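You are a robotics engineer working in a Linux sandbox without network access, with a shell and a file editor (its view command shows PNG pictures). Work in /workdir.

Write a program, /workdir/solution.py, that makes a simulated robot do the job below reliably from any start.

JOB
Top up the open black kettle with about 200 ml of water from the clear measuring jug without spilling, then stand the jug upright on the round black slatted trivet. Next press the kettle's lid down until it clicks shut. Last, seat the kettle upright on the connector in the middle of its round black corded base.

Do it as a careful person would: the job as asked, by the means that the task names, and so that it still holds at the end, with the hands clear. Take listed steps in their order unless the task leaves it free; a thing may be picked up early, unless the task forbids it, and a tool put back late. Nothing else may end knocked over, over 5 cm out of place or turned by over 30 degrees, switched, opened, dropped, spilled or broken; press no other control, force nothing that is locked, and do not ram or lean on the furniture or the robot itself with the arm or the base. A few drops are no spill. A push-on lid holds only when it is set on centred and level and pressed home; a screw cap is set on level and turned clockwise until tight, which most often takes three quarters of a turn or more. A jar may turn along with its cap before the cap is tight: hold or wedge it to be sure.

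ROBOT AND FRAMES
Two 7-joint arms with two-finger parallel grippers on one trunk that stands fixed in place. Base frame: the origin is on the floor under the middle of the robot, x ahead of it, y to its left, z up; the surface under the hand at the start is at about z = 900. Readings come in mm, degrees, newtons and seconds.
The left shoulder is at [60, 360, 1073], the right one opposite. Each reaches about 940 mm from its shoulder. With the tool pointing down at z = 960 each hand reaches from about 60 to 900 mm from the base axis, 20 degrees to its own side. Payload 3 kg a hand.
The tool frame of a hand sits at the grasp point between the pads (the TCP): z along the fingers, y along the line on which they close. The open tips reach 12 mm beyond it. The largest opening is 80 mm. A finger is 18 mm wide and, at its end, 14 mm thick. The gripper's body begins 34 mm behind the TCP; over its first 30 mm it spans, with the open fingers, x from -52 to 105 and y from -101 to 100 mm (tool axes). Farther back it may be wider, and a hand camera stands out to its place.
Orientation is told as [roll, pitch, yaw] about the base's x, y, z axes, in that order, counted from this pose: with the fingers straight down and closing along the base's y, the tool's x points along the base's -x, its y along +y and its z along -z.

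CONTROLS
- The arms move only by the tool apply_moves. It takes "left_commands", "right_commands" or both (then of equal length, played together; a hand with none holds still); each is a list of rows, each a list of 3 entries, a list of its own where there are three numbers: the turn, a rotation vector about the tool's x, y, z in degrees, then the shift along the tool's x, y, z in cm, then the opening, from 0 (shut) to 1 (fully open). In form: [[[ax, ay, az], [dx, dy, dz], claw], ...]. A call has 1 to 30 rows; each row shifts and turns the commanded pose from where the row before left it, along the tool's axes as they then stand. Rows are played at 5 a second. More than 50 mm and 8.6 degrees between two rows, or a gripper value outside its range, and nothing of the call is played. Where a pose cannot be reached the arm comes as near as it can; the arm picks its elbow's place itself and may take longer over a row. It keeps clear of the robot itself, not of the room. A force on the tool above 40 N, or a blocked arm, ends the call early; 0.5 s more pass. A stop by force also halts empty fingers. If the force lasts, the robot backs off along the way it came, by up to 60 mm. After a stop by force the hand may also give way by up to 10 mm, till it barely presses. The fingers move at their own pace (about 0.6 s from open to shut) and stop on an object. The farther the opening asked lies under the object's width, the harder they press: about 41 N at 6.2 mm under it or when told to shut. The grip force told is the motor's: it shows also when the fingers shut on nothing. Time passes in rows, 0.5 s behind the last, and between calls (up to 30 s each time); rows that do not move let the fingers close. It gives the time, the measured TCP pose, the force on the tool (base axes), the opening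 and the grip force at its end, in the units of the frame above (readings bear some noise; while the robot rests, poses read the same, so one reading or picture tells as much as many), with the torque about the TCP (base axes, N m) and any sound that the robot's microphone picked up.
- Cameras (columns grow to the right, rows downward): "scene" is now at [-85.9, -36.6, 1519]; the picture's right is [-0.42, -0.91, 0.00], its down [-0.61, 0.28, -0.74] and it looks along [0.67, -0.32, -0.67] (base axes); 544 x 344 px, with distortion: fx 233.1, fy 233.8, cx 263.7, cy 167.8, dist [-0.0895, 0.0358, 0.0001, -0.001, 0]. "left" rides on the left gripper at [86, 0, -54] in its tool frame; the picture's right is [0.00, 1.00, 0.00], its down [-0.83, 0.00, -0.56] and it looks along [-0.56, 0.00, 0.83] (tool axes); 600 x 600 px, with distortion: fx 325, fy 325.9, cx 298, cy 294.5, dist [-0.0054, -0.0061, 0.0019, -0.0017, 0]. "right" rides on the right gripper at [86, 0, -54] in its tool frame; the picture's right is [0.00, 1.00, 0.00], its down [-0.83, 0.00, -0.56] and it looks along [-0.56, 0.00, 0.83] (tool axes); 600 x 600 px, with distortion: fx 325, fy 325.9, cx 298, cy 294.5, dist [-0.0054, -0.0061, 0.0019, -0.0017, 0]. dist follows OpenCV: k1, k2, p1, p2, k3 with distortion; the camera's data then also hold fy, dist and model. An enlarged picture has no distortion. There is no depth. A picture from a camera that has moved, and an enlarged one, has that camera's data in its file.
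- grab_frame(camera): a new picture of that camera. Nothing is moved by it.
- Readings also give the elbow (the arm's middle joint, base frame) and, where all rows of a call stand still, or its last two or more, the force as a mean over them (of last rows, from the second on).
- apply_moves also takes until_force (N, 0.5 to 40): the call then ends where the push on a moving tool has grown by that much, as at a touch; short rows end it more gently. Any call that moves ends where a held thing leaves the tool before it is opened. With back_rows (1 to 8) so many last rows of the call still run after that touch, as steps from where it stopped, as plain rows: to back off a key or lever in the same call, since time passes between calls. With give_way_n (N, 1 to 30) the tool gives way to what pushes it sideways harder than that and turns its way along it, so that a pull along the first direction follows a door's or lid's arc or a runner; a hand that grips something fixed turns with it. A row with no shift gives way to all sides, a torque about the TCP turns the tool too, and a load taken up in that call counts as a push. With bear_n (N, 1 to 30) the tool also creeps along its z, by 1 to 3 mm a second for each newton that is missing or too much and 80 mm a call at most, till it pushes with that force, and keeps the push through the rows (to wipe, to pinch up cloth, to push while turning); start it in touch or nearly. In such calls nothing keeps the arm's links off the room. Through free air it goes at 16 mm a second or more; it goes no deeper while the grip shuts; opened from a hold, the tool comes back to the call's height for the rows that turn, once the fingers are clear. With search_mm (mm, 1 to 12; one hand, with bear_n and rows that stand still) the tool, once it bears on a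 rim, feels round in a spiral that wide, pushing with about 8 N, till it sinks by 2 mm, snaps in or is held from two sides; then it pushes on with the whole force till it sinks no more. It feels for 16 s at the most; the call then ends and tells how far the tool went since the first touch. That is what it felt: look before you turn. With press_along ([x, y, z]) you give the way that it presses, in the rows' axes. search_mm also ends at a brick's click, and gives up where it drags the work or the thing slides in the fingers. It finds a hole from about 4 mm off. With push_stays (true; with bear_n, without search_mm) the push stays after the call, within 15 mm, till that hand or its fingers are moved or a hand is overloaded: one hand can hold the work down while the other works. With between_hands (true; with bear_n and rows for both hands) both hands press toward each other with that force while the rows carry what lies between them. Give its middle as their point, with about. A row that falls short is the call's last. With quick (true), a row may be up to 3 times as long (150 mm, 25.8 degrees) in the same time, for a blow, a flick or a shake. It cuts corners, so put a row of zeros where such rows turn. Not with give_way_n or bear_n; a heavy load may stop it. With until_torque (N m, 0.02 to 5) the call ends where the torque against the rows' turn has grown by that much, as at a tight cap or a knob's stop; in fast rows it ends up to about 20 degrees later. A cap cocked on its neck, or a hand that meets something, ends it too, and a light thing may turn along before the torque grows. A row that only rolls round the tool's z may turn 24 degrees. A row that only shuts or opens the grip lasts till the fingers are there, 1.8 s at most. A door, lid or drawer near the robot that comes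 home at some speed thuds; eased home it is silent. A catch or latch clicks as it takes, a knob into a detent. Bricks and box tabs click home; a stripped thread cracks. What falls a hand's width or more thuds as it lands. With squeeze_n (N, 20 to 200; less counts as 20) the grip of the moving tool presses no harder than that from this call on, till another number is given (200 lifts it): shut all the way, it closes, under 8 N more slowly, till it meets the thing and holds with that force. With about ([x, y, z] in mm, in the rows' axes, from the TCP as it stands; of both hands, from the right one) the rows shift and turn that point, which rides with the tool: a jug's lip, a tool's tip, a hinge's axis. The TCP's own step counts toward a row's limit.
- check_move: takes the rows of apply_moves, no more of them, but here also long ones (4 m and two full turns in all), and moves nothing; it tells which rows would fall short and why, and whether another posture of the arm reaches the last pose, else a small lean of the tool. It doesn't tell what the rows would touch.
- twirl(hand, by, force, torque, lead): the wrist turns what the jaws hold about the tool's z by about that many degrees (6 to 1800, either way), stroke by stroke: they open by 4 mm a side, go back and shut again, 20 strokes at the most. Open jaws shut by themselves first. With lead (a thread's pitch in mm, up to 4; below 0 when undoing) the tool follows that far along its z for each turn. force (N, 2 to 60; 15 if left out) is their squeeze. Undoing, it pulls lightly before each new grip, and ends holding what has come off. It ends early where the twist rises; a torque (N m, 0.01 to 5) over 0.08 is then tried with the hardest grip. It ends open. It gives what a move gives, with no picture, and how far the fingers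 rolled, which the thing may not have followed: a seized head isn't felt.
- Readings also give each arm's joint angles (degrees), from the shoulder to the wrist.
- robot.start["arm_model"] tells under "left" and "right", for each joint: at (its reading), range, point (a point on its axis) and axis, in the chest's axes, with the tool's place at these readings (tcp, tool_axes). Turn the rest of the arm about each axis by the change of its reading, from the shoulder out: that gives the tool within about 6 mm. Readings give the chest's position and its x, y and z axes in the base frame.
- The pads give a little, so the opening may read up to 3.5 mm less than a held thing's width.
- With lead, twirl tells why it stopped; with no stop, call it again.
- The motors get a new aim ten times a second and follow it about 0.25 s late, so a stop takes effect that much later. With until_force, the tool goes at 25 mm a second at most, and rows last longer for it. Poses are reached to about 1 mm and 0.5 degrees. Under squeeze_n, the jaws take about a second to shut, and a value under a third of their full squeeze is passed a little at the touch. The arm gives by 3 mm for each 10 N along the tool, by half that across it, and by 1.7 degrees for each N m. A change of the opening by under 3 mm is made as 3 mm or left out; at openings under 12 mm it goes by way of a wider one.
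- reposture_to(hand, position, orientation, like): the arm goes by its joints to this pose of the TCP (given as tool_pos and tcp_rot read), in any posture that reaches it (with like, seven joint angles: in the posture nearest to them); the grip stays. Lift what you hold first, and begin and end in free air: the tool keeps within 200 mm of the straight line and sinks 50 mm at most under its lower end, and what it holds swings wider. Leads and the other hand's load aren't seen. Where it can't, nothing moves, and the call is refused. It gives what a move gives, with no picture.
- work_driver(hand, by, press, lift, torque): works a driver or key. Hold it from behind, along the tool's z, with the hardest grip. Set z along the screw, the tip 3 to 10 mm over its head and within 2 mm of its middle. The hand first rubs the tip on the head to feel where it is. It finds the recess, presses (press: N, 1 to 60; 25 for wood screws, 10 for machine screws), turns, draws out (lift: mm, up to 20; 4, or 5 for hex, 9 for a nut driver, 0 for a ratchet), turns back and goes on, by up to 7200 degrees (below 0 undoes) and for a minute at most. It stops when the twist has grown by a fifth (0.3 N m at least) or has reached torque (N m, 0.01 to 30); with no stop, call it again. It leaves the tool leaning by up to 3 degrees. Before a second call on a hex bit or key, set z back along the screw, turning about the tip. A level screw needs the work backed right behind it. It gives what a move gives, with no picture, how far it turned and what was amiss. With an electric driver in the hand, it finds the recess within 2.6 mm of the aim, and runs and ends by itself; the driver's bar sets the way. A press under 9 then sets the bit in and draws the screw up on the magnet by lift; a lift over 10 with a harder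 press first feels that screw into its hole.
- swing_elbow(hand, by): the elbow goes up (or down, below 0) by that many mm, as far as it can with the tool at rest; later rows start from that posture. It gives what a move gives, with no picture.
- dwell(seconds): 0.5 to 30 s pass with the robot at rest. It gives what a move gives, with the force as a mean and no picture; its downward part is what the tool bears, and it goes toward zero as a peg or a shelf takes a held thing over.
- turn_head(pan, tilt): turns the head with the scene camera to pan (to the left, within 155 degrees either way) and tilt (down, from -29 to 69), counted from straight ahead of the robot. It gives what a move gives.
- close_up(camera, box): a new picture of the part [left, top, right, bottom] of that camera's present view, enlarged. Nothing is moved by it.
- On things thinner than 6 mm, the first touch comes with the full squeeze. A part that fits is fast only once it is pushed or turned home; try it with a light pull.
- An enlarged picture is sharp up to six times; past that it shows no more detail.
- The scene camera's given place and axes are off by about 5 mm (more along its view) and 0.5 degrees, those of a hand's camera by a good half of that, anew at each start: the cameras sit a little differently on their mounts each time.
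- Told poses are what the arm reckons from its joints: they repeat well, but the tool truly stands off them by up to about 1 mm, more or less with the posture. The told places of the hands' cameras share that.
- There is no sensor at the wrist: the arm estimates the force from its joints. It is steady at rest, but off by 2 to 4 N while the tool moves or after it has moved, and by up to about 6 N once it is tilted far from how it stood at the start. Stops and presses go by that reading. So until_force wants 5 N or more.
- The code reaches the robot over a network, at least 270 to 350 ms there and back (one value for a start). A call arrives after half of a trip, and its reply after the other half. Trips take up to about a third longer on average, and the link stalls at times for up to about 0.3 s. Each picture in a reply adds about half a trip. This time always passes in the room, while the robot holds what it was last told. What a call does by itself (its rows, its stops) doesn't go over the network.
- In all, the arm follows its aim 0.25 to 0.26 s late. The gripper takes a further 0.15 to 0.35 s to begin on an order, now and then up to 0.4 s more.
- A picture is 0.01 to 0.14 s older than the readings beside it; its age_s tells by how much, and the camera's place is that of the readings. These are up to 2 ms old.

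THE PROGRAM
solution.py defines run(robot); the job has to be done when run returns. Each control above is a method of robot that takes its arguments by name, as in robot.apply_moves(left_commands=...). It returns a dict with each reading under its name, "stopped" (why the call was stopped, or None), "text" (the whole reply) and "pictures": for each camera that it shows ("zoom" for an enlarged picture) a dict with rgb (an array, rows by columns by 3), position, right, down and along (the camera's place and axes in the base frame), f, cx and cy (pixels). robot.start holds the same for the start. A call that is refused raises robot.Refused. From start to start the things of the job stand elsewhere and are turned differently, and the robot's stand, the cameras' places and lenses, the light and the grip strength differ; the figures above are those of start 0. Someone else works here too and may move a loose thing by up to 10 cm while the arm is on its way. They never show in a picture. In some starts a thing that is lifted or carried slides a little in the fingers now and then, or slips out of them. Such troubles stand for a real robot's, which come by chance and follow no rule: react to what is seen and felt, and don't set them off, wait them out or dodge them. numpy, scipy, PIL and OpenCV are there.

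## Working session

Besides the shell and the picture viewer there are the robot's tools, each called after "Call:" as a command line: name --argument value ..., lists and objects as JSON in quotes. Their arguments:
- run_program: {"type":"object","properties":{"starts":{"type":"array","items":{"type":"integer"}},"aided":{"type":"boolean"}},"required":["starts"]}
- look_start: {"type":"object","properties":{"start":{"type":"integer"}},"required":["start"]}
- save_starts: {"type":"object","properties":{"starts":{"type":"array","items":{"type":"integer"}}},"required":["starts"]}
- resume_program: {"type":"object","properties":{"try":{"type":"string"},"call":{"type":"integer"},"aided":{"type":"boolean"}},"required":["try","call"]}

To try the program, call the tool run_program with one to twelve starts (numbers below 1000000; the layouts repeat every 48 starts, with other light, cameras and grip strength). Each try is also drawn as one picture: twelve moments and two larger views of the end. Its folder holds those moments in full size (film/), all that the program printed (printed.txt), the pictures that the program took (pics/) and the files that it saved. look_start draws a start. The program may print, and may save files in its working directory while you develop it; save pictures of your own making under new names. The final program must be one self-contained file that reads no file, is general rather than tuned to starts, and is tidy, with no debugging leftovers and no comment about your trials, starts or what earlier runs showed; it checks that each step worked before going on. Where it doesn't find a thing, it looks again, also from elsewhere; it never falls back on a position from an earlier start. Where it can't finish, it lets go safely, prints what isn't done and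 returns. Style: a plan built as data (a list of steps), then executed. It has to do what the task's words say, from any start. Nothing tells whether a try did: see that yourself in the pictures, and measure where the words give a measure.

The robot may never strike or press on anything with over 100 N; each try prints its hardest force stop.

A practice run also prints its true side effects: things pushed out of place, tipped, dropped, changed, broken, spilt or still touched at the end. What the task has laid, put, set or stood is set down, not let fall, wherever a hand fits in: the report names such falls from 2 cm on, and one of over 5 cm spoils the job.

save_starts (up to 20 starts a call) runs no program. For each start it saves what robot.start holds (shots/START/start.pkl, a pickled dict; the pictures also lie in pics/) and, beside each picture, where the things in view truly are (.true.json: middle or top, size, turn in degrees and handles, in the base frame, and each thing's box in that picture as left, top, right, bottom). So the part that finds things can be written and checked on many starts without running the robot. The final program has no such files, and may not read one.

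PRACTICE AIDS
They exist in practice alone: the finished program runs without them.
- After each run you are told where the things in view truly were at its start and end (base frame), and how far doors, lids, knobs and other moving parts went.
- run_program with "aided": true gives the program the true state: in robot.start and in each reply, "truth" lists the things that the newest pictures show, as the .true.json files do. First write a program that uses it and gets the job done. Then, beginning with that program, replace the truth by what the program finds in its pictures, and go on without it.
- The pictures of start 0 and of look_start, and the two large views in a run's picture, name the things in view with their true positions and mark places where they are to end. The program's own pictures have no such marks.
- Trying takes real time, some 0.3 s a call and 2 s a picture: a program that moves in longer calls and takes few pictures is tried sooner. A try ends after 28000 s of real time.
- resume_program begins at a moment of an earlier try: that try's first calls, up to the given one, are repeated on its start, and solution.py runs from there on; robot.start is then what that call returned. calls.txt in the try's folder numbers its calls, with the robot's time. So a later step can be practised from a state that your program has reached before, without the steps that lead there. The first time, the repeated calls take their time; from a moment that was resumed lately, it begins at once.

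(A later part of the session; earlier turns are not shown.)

Call:
run_program --starts '[37]'

```text
start 37: the program ran to its end; ended at 220 s after 103 calls; force stops 0; side effects: none; picture: runs/012_start37/film.png
truly, at the start (base frame, mm): measuring jug middle [517.0, -327.0, 972.0], turned -88.0 degrees; kettle middle [571.0, 211.0, 998.0], turned 171.0 degrees; trivet top [723.0, -70.0, 918.0], turned -2.0 degrees; kettle lid middle [549.0, 214.0, 1156.0], turned to 81.8 degrees (shut 0.0, open 82.0); kettle base top [1056.0, 442.0, 917.0], turned -111.0 degrees
truly, at the end (base frame, mm): measuring jug middle [517.0, -327.0, 972.0], turned -88.0 degrees; kettle middle [571.0, 211.0, 998.0], turned 171.0 degrees; trivet top [723.0, -70.0, 918.0], turned -2.0 degrees; kettle lid middle [549.0, 214.0, 1156.0], turned to 81.8 degrees (shut 0.0, open 82.0); kettle base top [1056.0, 442.0, 917.0], turned -111.0 degrees; trivet middle [723.0, -70.0, 909.0], turned -2.0 degrees
truly, parts that move: kettle lid turns from 0 (shut) to 82 (open) degrees: 81.8 at the start, 81.8 to 81.8 on the way, 81.8 at the end; hob power key slides from 0 (shut) to 2 (open) mm: -0 at the start, -0 to -0 on the way, -0 at the end; minus key slides from 0 (shut) to 2 (open) mm: -0 at the start, -0 to -0 on the way, -0 at the end; kettle switch turns from 0 (shut) to 14 (open) degrees: 0 at the start, 0 to 0 on the way, 0 at the end; plus key slides from 0 (shut) to 2 (open) mm: -0 at the start, -0 to -0 on the way, -0 at the end
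] None []
[-87.1, -53.9, 54.4, 90.0, 53.5, 146.1, -4.2] None []
[-82.8, -59.8, 49.5, 93.6, 69.9, 146.8, 13.9] None []
[-76.8, -64.0, 47.0, 97.2, 83.4, 142.1, 32.0] None []
repo right [520.5, -305.9, 1307.6] [-57.8, -24.3, 36.5, 107.7, 50.8, 101.9, 77.9]
CHECK right hand would fall short: row 2 (row 2: the arm is stretched; short by 68.0 mm and 23.0 degrees; no clear posture reaches the last pose from here)
[-54.8, -10.6, 43.5, 95.9, 44.7, 108.3, 81.0] None []
[-47.6, 7.0, 50.8, 82.4, 36.2, 113.5, 88.1] None []
[-32.3, 27.1, 53.5, 63.4, 27.7, 122.9, 97.0] None []
[-11.8, 53.0, 68.8, 27.5, 11.5, 139.5, 113.8] None ['right hand out of reach, approached as far as the arm can: row 6 (row 6: the arm is stretched; short by 7.0 mm and 2.0 degrees)']
[-11.7, 53.2, 68.9, 27.7, 11.9, 139.7, 114.0] None ['right hand out of reach, approached as far as the arm can: row 1 (row 1: joint 7 at its end (1 is at the shoulder); short by 7.0 mm and 2.0 degrees)']
[-8.7, 54.7, 68.7, 22.9, 11.0, 141.7, 115.0] None ['right hand out of reach, approached as far as the arm can: row 1 (row 1: joint 7 at its end (1 is at the shoulder); short by 7.0 mm and 2.0 degrees)']
repo right [528.0, -220.6, 1325.0] [-72.2, 37.9, 124.8, 95.1, -45.3, 106.3, 88.3]
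CHECK every row is in reach
[-74.9, 42.1, 129.0, 98.4, -49.3, 111.2, 74.8] None []
[-77.3, 46.2, 132.6, 101.9, -53.4, 115.9, 60.7] None []
[-79.9, 51.0, 136.4, 106.3, -58.0, 119.8, 46.1] None []
[-82.5, 56.5, 140.1, 111.2, -62.7, 123.0, 30.9] None []
[-84.4, 62.6, 143.6, 116.5, -68.0, 126.1, 15.4] None []
[-84.9, 63.5, 144.1, 117.4, -68.8, 126.7, 12.4] None []
repo right [304.6, -248.2, 1350.3] [-75.0, -60.6, 22.4, 119.0, 58.7, 145.8, 58.2]
CHECK every row is in reach
[-78.5, -64.1, 28.8, 120.3, 72.3, 141.3, 72.3] None []
[-80.6, -67.1, 35.3, 120.3, 84.4, 134.8, 86.6] None []
[-81.8, -69.1, 41.8, 118.6, 94.2, 126.4, 98.7] None []
[-83.8, -70.6, 48.4, 114.1, 101.8, 117.0, 110.6] None []
[-84.0, -70.5, 49.7, 113.4, 102.7, 115.1, 112.7] None []
swing 40 [-75.8, -61.0, 52.4, 113.0, 93.6, 104.8, 111.4] [61.1, -100.1, 1269.7] 204.8 []
swing -80 [-90.6, -77.8, 46.6, 113.9, 110.9, 123.1, 114.9] [123.1, -64.1, 1195.0] 206.2 []
repo right [367.1, -119.4, 1306.8] [-13.4, -34.2, 38.2, 107.7, 9.0, 101.5, -83.7]
CHECK every row is in reach
[-11.9, -28.1, 39.8, 105.2, 4.5, 92.0, -93.0] None []
[-10.3, -21.9, 40.5, 103.2, 0.2, 81.9, -103.2] None []
[-9.1, -15.0, 40.9, 100.5, -3.9, 72.3, -113.2] None []
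[-8.0, -8.6, 40.9, 97.3, -6.5, 65.2, -123.2] None []
```

```bash
cd /workdir; d=$(ls -d runs/*_start37 | tail -1); cut -c1-420 $d/printed.txt | head -130
```

```text
repo left [299.8, 560.3, 1400.2] [-29.7, -32.5, -5.6, 99.7, -3.1, 112.6, -35.7]
repo right [453.3, 74.7, 1290.0] [-93.5, -32.6, 104.6, 61.3, 49.1, 121.2, -130.8]
CHECK every row is in reach
[-71.1, -23.1, 86.2, 81.5, 40.4, 105.2, -137.1] None []
[-53.8, -25.4, 62.9, 94.7, 42.6, 95.6, -145.8] None []
[-50.4, -31.1, 50.6, 104.6, 49.7, 88.9, -155.9] None []
[-49.7, -32.3, 43.2, 111.1, 55.3, 82.8, -164.3] None []
[-49.5, -32.4, 42.0, 112.1, 56.1, 81.5, -165.5] None []
swing 40 [1.9, -21.6, 6.6, 114.7, 33.7, 65.9, -152.4] [20.0, -351.9, 1397.3] 18.4 []
swing -80 [-74.9, -49.4, 49.3, 110.3, 73.7, 100.0, -172.6] [67.1, -146.0, 1320.0] 21.1 []
repo right [435.8, -333.1, 1308.2] [126.0, 40.7, -134.4, 108.7, 1.8, 102.3, 90.6]
CHECK every row is in reach
[116.3, 39.8, -120.7, 101.2, -4.8, 104.2, 100.8] None []
[100.3, 48.0, -108.6, 92.2, -6.1, 107.3, 103.6] None []
[91.9, 52.5, -102.8, 84.5, -8.2, 110.6, 105.9] None []
repo right [484.2, 58.5, 1282.6] [16.6, 7.1, 31.8, 80.5, -6.6, 89.8, 37.7]
CHECK right hand would fall short: row 1 (row 1: the arm is stretched; short by 21.0 mm and 14.0 degrees; no clear posture reaches the last pose from here; it does with the tool turned by [15.0, -25.0, 7.0] degrees about the base axes)
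[22.6, 21.3, 32.4, 57.1, -13.9, 113.6, 32.1] None []
[36.1, 35.8, 23.5, 29.0, -19.2, 132.6, 25.0] None ['right hand out of reach, approached as far as the arm can: row 4 (row 4: the arm is stretched; short by 3.0 mm and 2.0 degrees)']
[36.8, 36.3, 21.8, 27.9, -18.2, 133.2, 24.5] None ['right hand out of reach, approached as far as the arm can: row 1 (row 1: the arm is stretched; short by 3.0 mm and 2.0 degrees)']
repo right [546.2, -59.0, 1335.0] [-61.6, 45.6, 118.5, 101.1, -32.8, 69.0, -192.7]
CHECK every row is in reach
[-71.7, 46.9, 128.6, 105.4, -37.2, 81.1, -195.2] None []
[-80.7, 49.2, 138.0, 110.0, -41.6, 92.0, -198.9] None []
[-81.4, 56.6, 145.4, 114.6, -50.7, 106.4, -200.5] None []
[-82.1, 63.1, 152.6, 120.0, -58.0, 120.2, -204.8] None []
[-73.2, 73.3, 159.7, 126.2, -69.0, 140.2, -208.6] None []
repo right [516.3, 17.7, 1300.1] [144.7, -43.8, -72.0, 86.3, -39.9, 90.1, -191.9]
CHECK right hand would fall short: row 1, 2 (row 1: joint 1, 7 at its end (1 is at the shoulder); short by 18.0 mm and 4.0 degrees; another posture of the arm reaches the last pose)
[136.1, -53.2, -65.2, 89.7, -38.4, 92.6, -207.0] None []
[151.2, -83.6, -42.3, 84.6, -62.8, 118.2, -208.5] None []
[163.6, -93.1, -26.0, 81.4, -75.9, 132.8, -208.8] None ['right hand out of reach, approached as far as the arm can: row 3 (row 3: joint 1, 7 at its end (1 is at the shoulder); short by 12.0 mm and 3.0 degrees)']
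[163.3, -93.1, -25.9, 81.5, -75.4, 133.1, -209.0] None ['right hand out of reach, approached as far as the arm can: row 1 (row 1: joint 1, 7 at its end (1 is at the shoulder); short by 9.0 mm and 2.0 degrees)']
[163.1, -93.4, -25.5, 81.7, -74.5, 133.2, -208.9] None ['right hand out of reach, approached as far as the arm can: row 1 (row 1: joint 1, 7 at its end (1 is at the shoulder); short by 7.0 mm and 2.0 degrees)']
[163.8, -94.3, -23.8, 82.0, -74.4, 134.5, -208.7] None ['right hand out of reach, approached as far as the arm can: row 1 (row 1: joint 1, 7 at its end (1 is at the shoulder); short by 5.0 mm and 1.0 degrees)']
swing 40 [163.8, -94.2, -23.8, 81.9, -74.4, 134.5, -208.7] [376.9, -417.1, 1124.9] 79.5 ['right hand out of reach, approached as far as the arm can: row 1']
swing -80 [163.8, -94.2, -23.8, 81.9, -74.4, 134.5, -208.7] [376.9, -417.1, 1124.9] 80.6 ['right hand out of reach, approached as far as the arm can: row 1']
repo right [548.3, 42.8, 1326.4] [-82.4, -38.3, 79.2, 78.4, 68.8, 100.0, 104.9]
CHECK every row is in reach
[-70.5, -35.1, 72.9, 87.1, 65.7, 107.8, 95.4] None []
[-60.9, -33.1, 68.1, 92.8, 62.1, 116.8, 87.2] None []
[-54.6, -33.6, 64.5, 96.8, 60.4, 122.7, 81.8] None []
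repo right [418.7, -397.0, 1298.7] [-24.0, -60.2, 16.4, 147.1, 2.5, 50.2, 17.3]
CHECK every row is in reach
[-16.5, -59.7, 18.5, 144.4, 4.9, 54.2, 14.3] None []
[-9.9, -56.8, 20.9, 140.3, 7.4, 57.4, 11.8] None []
[-4.5, -51.7, 23.5, 135.0, 9.6, 59.5, 9.0] None []
[-1.0, -45.0, 26.9, 128.3, 12.3, 61.5, 5.5] None []
[2.2, -36.6, 30.3, 120.5, 13.3, 62.9, 2.4] None []
[2.4, -35.0, 31.2, 118.8, 13.1, 63.5, 2.3] None []
repo right [377.1, -18.8, 1328.6] [-36.2, -10.9, 73.4, 80.4, 8.8, 116.0, -187.8]
CHECK every row is in reach
[-30.4, -19.8, 65.2, 87.1, 1.9, 108.2, -197.5] None []
[-17.9, -23.3, 56.2, 96.8, -9.4, 97.3, -200.0] None []
[-9.4, -28.2, 49.7, 107.9, -19.5, 84.8, -200.5] None []
[-8.6, -30.3, 48.9, 111.3, -22.3, 80.5, -200.7] None []
repo right [332.9, -298.2, 1300.2] [41.1, -47.5, -6.3, 126.6, -25.4, 104.6, 98.5]
CHECK every row is in reach
[41.8, -38.4, -4.1, 122.1, -27.6, 97.9, 103.0] None []
[40.8, -28.9, -0.9, 116.0, -30.6, 92.4, 107.1] None []
[39.7, -18.5, 2.2, 107.7, -34.5, 89.3, 111.2] None []
[39.1, -8.0, 5.0, 98.0, -40.1, 87.5, 115.2] None []
[39.8, 3.4, 7.0, 86.0, -46.9, 87.5, 118.3] None []
[48.7, 9.8, -1.7, 78.4, -49.1, 87.7, 118.8] None []
swing 40 [48.6, 9.7, -1.6, 78.6, -49.1, 87.6, 118.8] [150.9, -261.2, 1370.9] 144.2 ['right hand out of reach, approached as far as the arm can: row 1']
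swing -80 [107.0, 49.9, -101.1, 81.6, 10.5, 74.2, 88.5] [70.0, -115.1, 1289.1] 147.4 []
repo right [446.1, -293.6, 1289.5] [-94.3, -44.6, 64.8, 88.1, 24.5, 136.7, -33.7]
CHECK every row is in reach
[-90.7, -49.2, 59.5, 88.4, 38.1, 142.3, -20.2] None []
[-87.1, -53.9, 54.4, 90.0, 53.5, 146.1, -4.2] None []
[-82.8, -59.8, 49.5, 93.6, 69.9, 146.8, 13.9] None []
[-76.8, -64.0, 47.0, 97.2, 83.4, 142.1, 32.0] None []
repo right [520.5, -305.9, 1307.6] [-57.8, -24.3, 36.5, 107.7, 50.8, 101.9, 77.9]
CHECK right hand would fall short: row 2 (row 2: the arm is stretched; short by 68.0 mm and 23.0 degrees; no clear posture reaches the last pose from here)
[-54.8, -10.6, 43.5, 95.9, 44.7, 108.3, 81.0] None []
[-47.6, 7.0, 50.8, 82.4, 36.2, 113.5, 88.1] None []
[-32.3, 27.1, 53.5, 63.4, 27.7, 122.9, 97.0] None []
[-11.8, 53.0, 68.8, 27.5, 11.5, 139.5, 113.8] None ['right hand out of reach, approached as far as the arm can: row 6 (row 6: the arm is stretched; short by 7.0 mm and 2.0 degrees)']
[-11.7, 53.2, 68.9, 27.7, 11.9, 139.7, 114.0] None ['right hand out of reach, approached as far as the arm can: row 1 (row 1: joint 7 at its end (1 is at the shoulder); short by 7.0 mm and 2.0 degrees)']
[-8.7, 54.7, 68.7, 22.9, 11.0, 141.7, 115.0] None ['right hand out of reach, approached as far as the arm can: row 1 (row 1: joint 7 at its end (1 is at the shoulder); short by 7.0 mm and 2.0 degrees)']
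repo right [528.0, -220.6, 1325.0] [-72.2, 37.9, 124.8, 95.1, -45.3, 106.3, 88.3]
CHECK every row is in reach
[-74.9, 42.1, 129.0, 98.4, -49.3, 111.2, 74.8] None []
[-77.3, 46.2, 132.6, 101.9, -53.4, 115.9, 60.7] None []
[-79.9, 51.0, 136.4, 106.3, -58.0, 119.8, 46.1] None []
[-82.5, 56.5, 140.1, 111.2, -62.7, 123.0, 30.9] None []
[-84.4, 62.6, 143.6, 116.5, -68.0, 126.1, 15.4] None []
[-84.9, 63.5, 144.1, 117.4, -68.8, 126.7, 12.4] None []
repo right [304.6, -248.2, 1350.3] [-75.0, -60.6, 22.4, 119.0, 58.7, 145.8, 58.2]
CHECK every row is in reach
[-78.5, -64.1, 28.8, 120.3, 72.3, 141.3, 72.3] None []
[-80.6, -67.1, 35.3, 120.3, 84.4, 134.8, 86.6] None []
[-81.8, -69.1, 41.8, 118.6, 94.2, 126.4, 98.7] None []
[-83.8, -70.6, 48.4, 114.1, 101.8, 117.0, 110.6] None []
[-84.0, -70.5, 49.7, 113.4, 102.7, 115.1, 112.7] None []
swing 40 [-75.8, -61.0, 52.4, 113.0, 93.6, 104.8, 111.4] [61.1, -100.1, 1269.7] 204.8 []
swing -80 [-90.6, -77.8, 46.6, 113.9, 110.9, 123.1, 114.9] [123.1, -64.1, 1195.0] 206.2 []
repo right [367.1, -119.4, 1306.8] [-13.4, -34.2, 38.2, 107.7, 9.0, 101.5, -83.7]
CHECK every row is in reach
[-11.9, -28.1, 39.8, 105.2, 4.5, 92.0, -93.0] None []
[-10.3, -21.9, 40.5, 103.2, 0.2, 81.9, -103.2] None []
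[-9.1, -15.0, 40.9, 100.5, -3.9, 72.3, -113.2] None []
[-8.0, -8.6, 40.9, 97.3, -6.5, 65.2, -123.2] None []
```

```bash
cd /workdir && ls && ls dev runs && cat dev/base.py dev/kin.py
```

```text
dev
mont.py
pics
runs
shots
solution.py
start0
tab.py
v
dev:
base.py
e1.py
e2.py
e3.py
e4.py
e5.py
e6.py
e7.py
e8.py
kin.py
lib.py

runs:
004_start33
005_start1
006_start1
007_start24
008_start24
009_start24
010_start8
011_start8
012_start37
import math, time, pickle
import numpy as np, cv2
from scipy.spatial.transform import Rotation as Rot
R0=np.diag([-1.,1.,-1.])
def rot_of(rpy): return Rot.from_euler('xyz',rpy,degrees=True).as_matrix()@R0
def rpy_of(R): return Rot.from_matrix(R@R0).as_euler('xyz',degrees=True)
def pose(p,R):
    T=np.eye(4);T[:3,:3]=R;T[:3,3]=p;return T
def unit(v): v=np.asarray(v,float); return v/np.linalg.norm(v)
def hd(a): return np.array([math.cos(math.radians(a)),math.sin(math.radians(a)),0.])
def Rax(ax,deg): return Rot.from_rotvec(unit(ax)*math.radians(deg)).as_matrix()
class Bot:
    def __init__(s,robot):
        s.r=robot;s.last=robot.start;s.n=0;s.claw={'left':1.,'right':1.};s.log=[]
        s.cmd={h:s.tool(h) for h in('left','right')}
    def tool(s,h): return pose(s.last[h+'_tool_pos'],rot_of(s.last[h+'_tcp_rot']))
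    def call(s,name,show=False,**k):
        t=time.time();r=getattr(s.r,name)(**k)
        if 'left_tool_pos' in r: s.last=r
        if show: print(name,'%.1fs'%(time.time()-t),list(r.get('pictures',{})),r['text'])
        return r
    def rows(s,A,B,claw,mm=40,deg=7):
        n=max(1,int(math.ceil(max(np.linalg.norm(B[:3,3]-A[:3,3])/mm,np.degrees(Rot.from_matrix(A[:3,:3].T@B[:3,:3]).magnitude())/deg))))
        rv=Rot.from_matrix(A[:3,:3].T@B[:3,:3]).as_rotvec();P=A;out=[]
        for i in range(1,n+1):
            Q=pose(A[:3,3]+(B[:3,3]-A[:3,3])*i/n,A[:3,:3]@Rot.from_rotvec(rv*i/n).as_matrix())
            D=np.linalg.inv(P)@Q;P=Q
            out.append([np.degrees(Rot.from_matrix(D[:3,:3]).as_rotvec()).tolist(),(D[:3,3]/10).tolist(),float(claw)])
        return out
    def go(s,h,T,mm=40,deg=7,show=False,**k):
        rows=s.rows(s.cmd[h],T,s.claw[h],mm,deg)
        for i in range(0,len(rows),30):
            r=s.call('apply_moves',show=show,**{h+'_commands':rows[i:i+30]},**k)
            if r['stopped']: print('stopped',r['stopped']);break
        s.cmd[h]=T if not r['stopped'] else s.tool(h)
        e=np.linalg.inv(T)@s.tool(h)
        print(h,'at',s.last[h+'_tool_pos'],'err',e[:3,3].round(1),np.degrees(Rot.from_matrix(e[:3,:3]).as_rotvec()).round(1),'q',s.last[h+'_joint angles'],'F',s.last[h+'_ft_force'],s.last[h+'_ft_torque'],'w',s.last[h+'_grip_width'],s.last[h+'_grasp_force'],'t',s.last['t'])
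        return r
    def grip(s,h,c,**k):
        s.claw[h]=c
        r=s.call('apply_moves',**{h+'_commands':[[[0,0,0],[0,0,0],c]]*3},**k)
        print('grip',r[h+'_grip_width'],r[h+'_grasp_force'],r[h+'_ft_force']);return r
    def repo(s,h,T,like=None,show=False):
        k={} if like is None else {'like':[float(x) for x in like]}
        try: r=s.call('reposture_to',show=show,hand=h,position=T[:3,3].tolist(),orientation=rpy_of(T[:3,:3]).tolist(),**k)
        except s.r.Refused as e: print('refused',e);return None
        s.cmd[h]=T;print('repo',h,r[h+'_tool_pos'],r[h+'_joint angles']);return r
def cam_pose(eye,target,up=(0,0,1),flip=False):
    """tool pose that puts the hand camera at eye looking at target; flip False: camera below/behind"""
    a=unit(np.subtract(target,eye));r=unit(np.cross(a,up))
    if not flip: r=-r
    d=np.cross(a,r);C=np.c_[r,d,a]
    Ct=np.array([[0,1,0],[-.8275,0,-.5615],[-.5615,0,.8275]]).T
    R=C@Ct.T;R=Rot.from_matrix(R).as_matrix()
    return pose(np.array(eye)-R@[86,0,-54],R)
def things(r): return {t['name']:t for t in r['truth']} if isinstance(r['truth'],list) else r['truth']
LO=np.radians([-164,-99,-164,6,-164,-33,-209.]);HI=np.radians([164,99,164,174,164,179,119.])
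SH=np.array([60.,-360,1073]);UA=np.array([82.5,0,316]);FA=np.array([-82.5,0,384]);HA=np.array([-88.,0,207])
MIR=np.diag([1.,-1,1,1])
def Rz(a):
    c,s=np.cos(a),np.sin(a);o=np.zeros_like(c);return np.stack([c,-s,o,s,c,o,o,o,o+1],-1).reshape(np.shape(a)+(3,3))
def Ry(a):
    c,s=np.cos(a),np.sin(a);o=np.zeros_like(c);return np.stack([c,o,s,o,o+1,o,-s,o,c],-1).reshape(np.shape(a)+(3,3))
def side(h,T): return T if h=='right' else MIR@T@MIR
def chain(q):
    Rs=[Rz(q[...,0])]
    for i in range(1,7): Rs.append(Rs[-1]@(Ry if i%2 else Rz)(q[...,i]))
    E=SH+Rs[2]@UA;W=E+Rs[3]@FA;P=W+Rs[5]@HA
    return Rs,E,W,P
def fk(h,q):
    Rs,E,W,P=chain(np.asarray(q));return side(h,pose(P,Rs[6]))
def ik_all(h,T,n=110):
    T=side(h,T);q7=np.linspace(LO[6],HI[6],n)
    R6=T[:3,:3]@Rz(-q7);w=T[:3,3]-R6@HA-SH
    c=((w*w).sum(1)-UA@UA-FA@FA)/(2*np.linalg.norm(UA)*np.linalg.norm(FA))
    ok=abs(c)<1;q7,R6,w,c=q7[ok],R6[ok],w[ok],c[ok]
    q4=math.atan2(UA[0],UA[2])-math.atan2(FA[0],FA[2])+np.arccos(c)
    w4=Ry(-q4)@UA+FA;w6=np.einsum('nji,nj->ni',R6,w)
    k=w4[:,2]/np.hypot(w6[:,0],w6[:,2]);ok=abs(k)<1
    q7,R6,q4,w4,w6,k=[a[ok] for a in(q7,R6,q4,w4,w6,k)];out=[]
    for sg in(1,-1):
        q6=(-np.arctan2(w6[:,0],w6[:,2])+sg*np.arccos(k)+np.pi/2)%(2*np.pi)-np.pi/2
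        v=np.einsum('nij,nj->ni',Ry(q6),w6)
        q5=(np.arctan2(w4[:,1],w4[:,0])-np.arctan2(v[:,1],v[:,0])+np.pi)%(2*np.pi)-np.pi
        R3=R6@Ry(-q6)@Rz(-q5)@Ry(-q4)
        for s in(1,-1):
            out.append(np.stack([np.arctan2(s*R3[:,1,2],s*R3[:,0,2]),s*np.arccos(R3[:,2,2].clip(-1,1)),np.arctan2(s*R3[:,2,1],-s*R3[:,2,0]),q4,q5,q6,q7],1))
    q=np.vstack(out);return q[((q>LO)&(q<HI)).all(1)]
def margin(q): return np.degrees(np.minimum(q-LO,HI-q).min(-1))
def best_ik(h,T,near=None):
    q=ik_all(h,T)
    if not len(q): return None
    Rs,E,W,P=chain(q)
    sc=np.minimum(margin(q),25)*2+(E[:,2]-1073)/10-np.degrees(abs(q[:,0])+abs(q[:,2]))*.1
    if near is not None: sc-=np.degrees(abs(q-near).sum(1))*.05
    return q[sc.argmax()]
def repo(b,h,T):
    q=best_ik(h,T,np.radians(b.last[h+'_joint angles']))
    if q is None: print('no ik');return None
    print('like',np.degrees(q).round(0))
    return b.repo(h,T,like=np.degrees(q))
def proj(p,X):
    d=np.asarray(X,float)-p['position'];z=d@p['along'];x=(d@p['right'])/z;y=(d@p['down'])/z
    if 'dist' in p:
        k1,k2,p1,p2,k3=p['dist'];r=x*x+y*y;g=1+k1*r+k2*r*r
        x,y=x*g+2*p1*x*y+p2*(r+2*x*x),y*g+p1*(r+2*y*y)+2*p2*x*y
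    return np.stack([p['cx']+p['f']*x,p['cy']+p.get('fy',p['f'])*y],-1)
def ortho(p,o,u,v,w,h,res):
    """resample picture on plane o + a*u + b*v; a in w range, b in h range (top first)"""
    a=np.arange(w[0],w[1],res);bb=np.arange(h[1],h[0],-res)
    X=np.asarray(o)+a[None,:,None]*np.asarray(u)+bb[:,None,None]*np.asarray(v)
    m=proj(p,X).astype(np.float32)
    return cv2.remap(p['rgb'],m[...,0],m[...,1],cv2.INTER_CUBIC)
def grid(im,w,h,res,step=10):
    im=im.copy();o=im.copy()
    for a in range(int(math.ceil(w[0]/step))*step,int(w[1]),step):
        x=int(round((a-w[0])/res));cv2.line(o,(x,0),(x,im.shape[0]),(0,255,255) if a%50 else (0,0,255),1)
        cv2.putText(im,str(a),(x+1,12),0,.35,(255,255,0));cv2.putText(o,str(a),(x+1,12),0,.35,(255,255,0))
    for a in range(int(math.ceil(h[0]/step))*step,int(h[1]),step):
        y=int(round((h[1]-a)/res));cv2.line(o,(0,y),(im.shape[1],y),(0,255,255) if a%50 else (0,0,255),1)
        cv2.putText(im,str(a),(1,y-2),0,.35,(255,255,0));cv2.putText(o,str(a),(1,y-2),0,.35,(255,255,0))
    return cv2.addWeighted(im,.7,o,.3,0)
def frame(p,yaw): return pose(p,Rax([0,0,1],yaw))
def grasp(x,z,pitch,flip=False):
    """tool pose in object frame (x to the handle); pitch 0 = straight down, 90 = level, pointing at the body"""
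    s,c=math.sin(math.radians(pitch)),math.cos(math.radians(pitch))
    zz=np.array([-s,0,-c]);xx=np.array([c,0,-s])*(-1 if flip else 1)
    return pose([x,0,z],np.c_[xx,np.cross(zz,xx),zz])
def shift(T,d): T=T.copy();T[:3,3]+=d;return T
def back(T,d): return shift(T,-d*T[:3,2])
def tr(r,*names):
    for t in r['truth']:
        if t['name'] in names: print('   ',{k:v for k,v in t.items() if k not in('size','box','axis','shut_open','moves')})
def extra(r): print('   |',[l for l in r['text'].split('\n') if not l.startswith(('left','right','chest','head','t:'))])
def sidegrasp(x,z,psi,roll=0):
    zz=-hd(psi);xx=hd(psi+90)*(1 if psi<0 else -1)
    return pose([x,0,z],Rax([0,1,0],roll)@np.c_[xx,np.cross(zz,xx),zz])
def kframe(r):
    T={t['name']:t for t in r['truth']};ket=T['kettle']
    return frame(np.array(ket['centre'])*[1,1,0]+[0,0,900]-28.6*hd(ket['yaw']),ket['yaw'])
def zoom(b,cam,tg,half):
    p=b.call('grab_frame',camera=cam)['pictures'][cam]
    c=proj(p,tg);w=p['f']*half/np.linalg.norm(np.subtract(p['position'],tg));H,W=p['rgb'].shape[:2]
    return b.call('close_up',camera=cam,box=[int(max(0,c[0]-w)),int(max(0,c[1]-w)),int(min(W-1,c[0]+w)),int(min(H-1,c[1]+w))])['pictures']['zoom']
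def jframe(r):
    T={t['name']:t for t in r['truth']};j=T['measuring jug']
    return frame(np.array(j['centre'])*[1,1,0]+[0,0,900]-19*hd(j['yaw']),j['yaw'])
```

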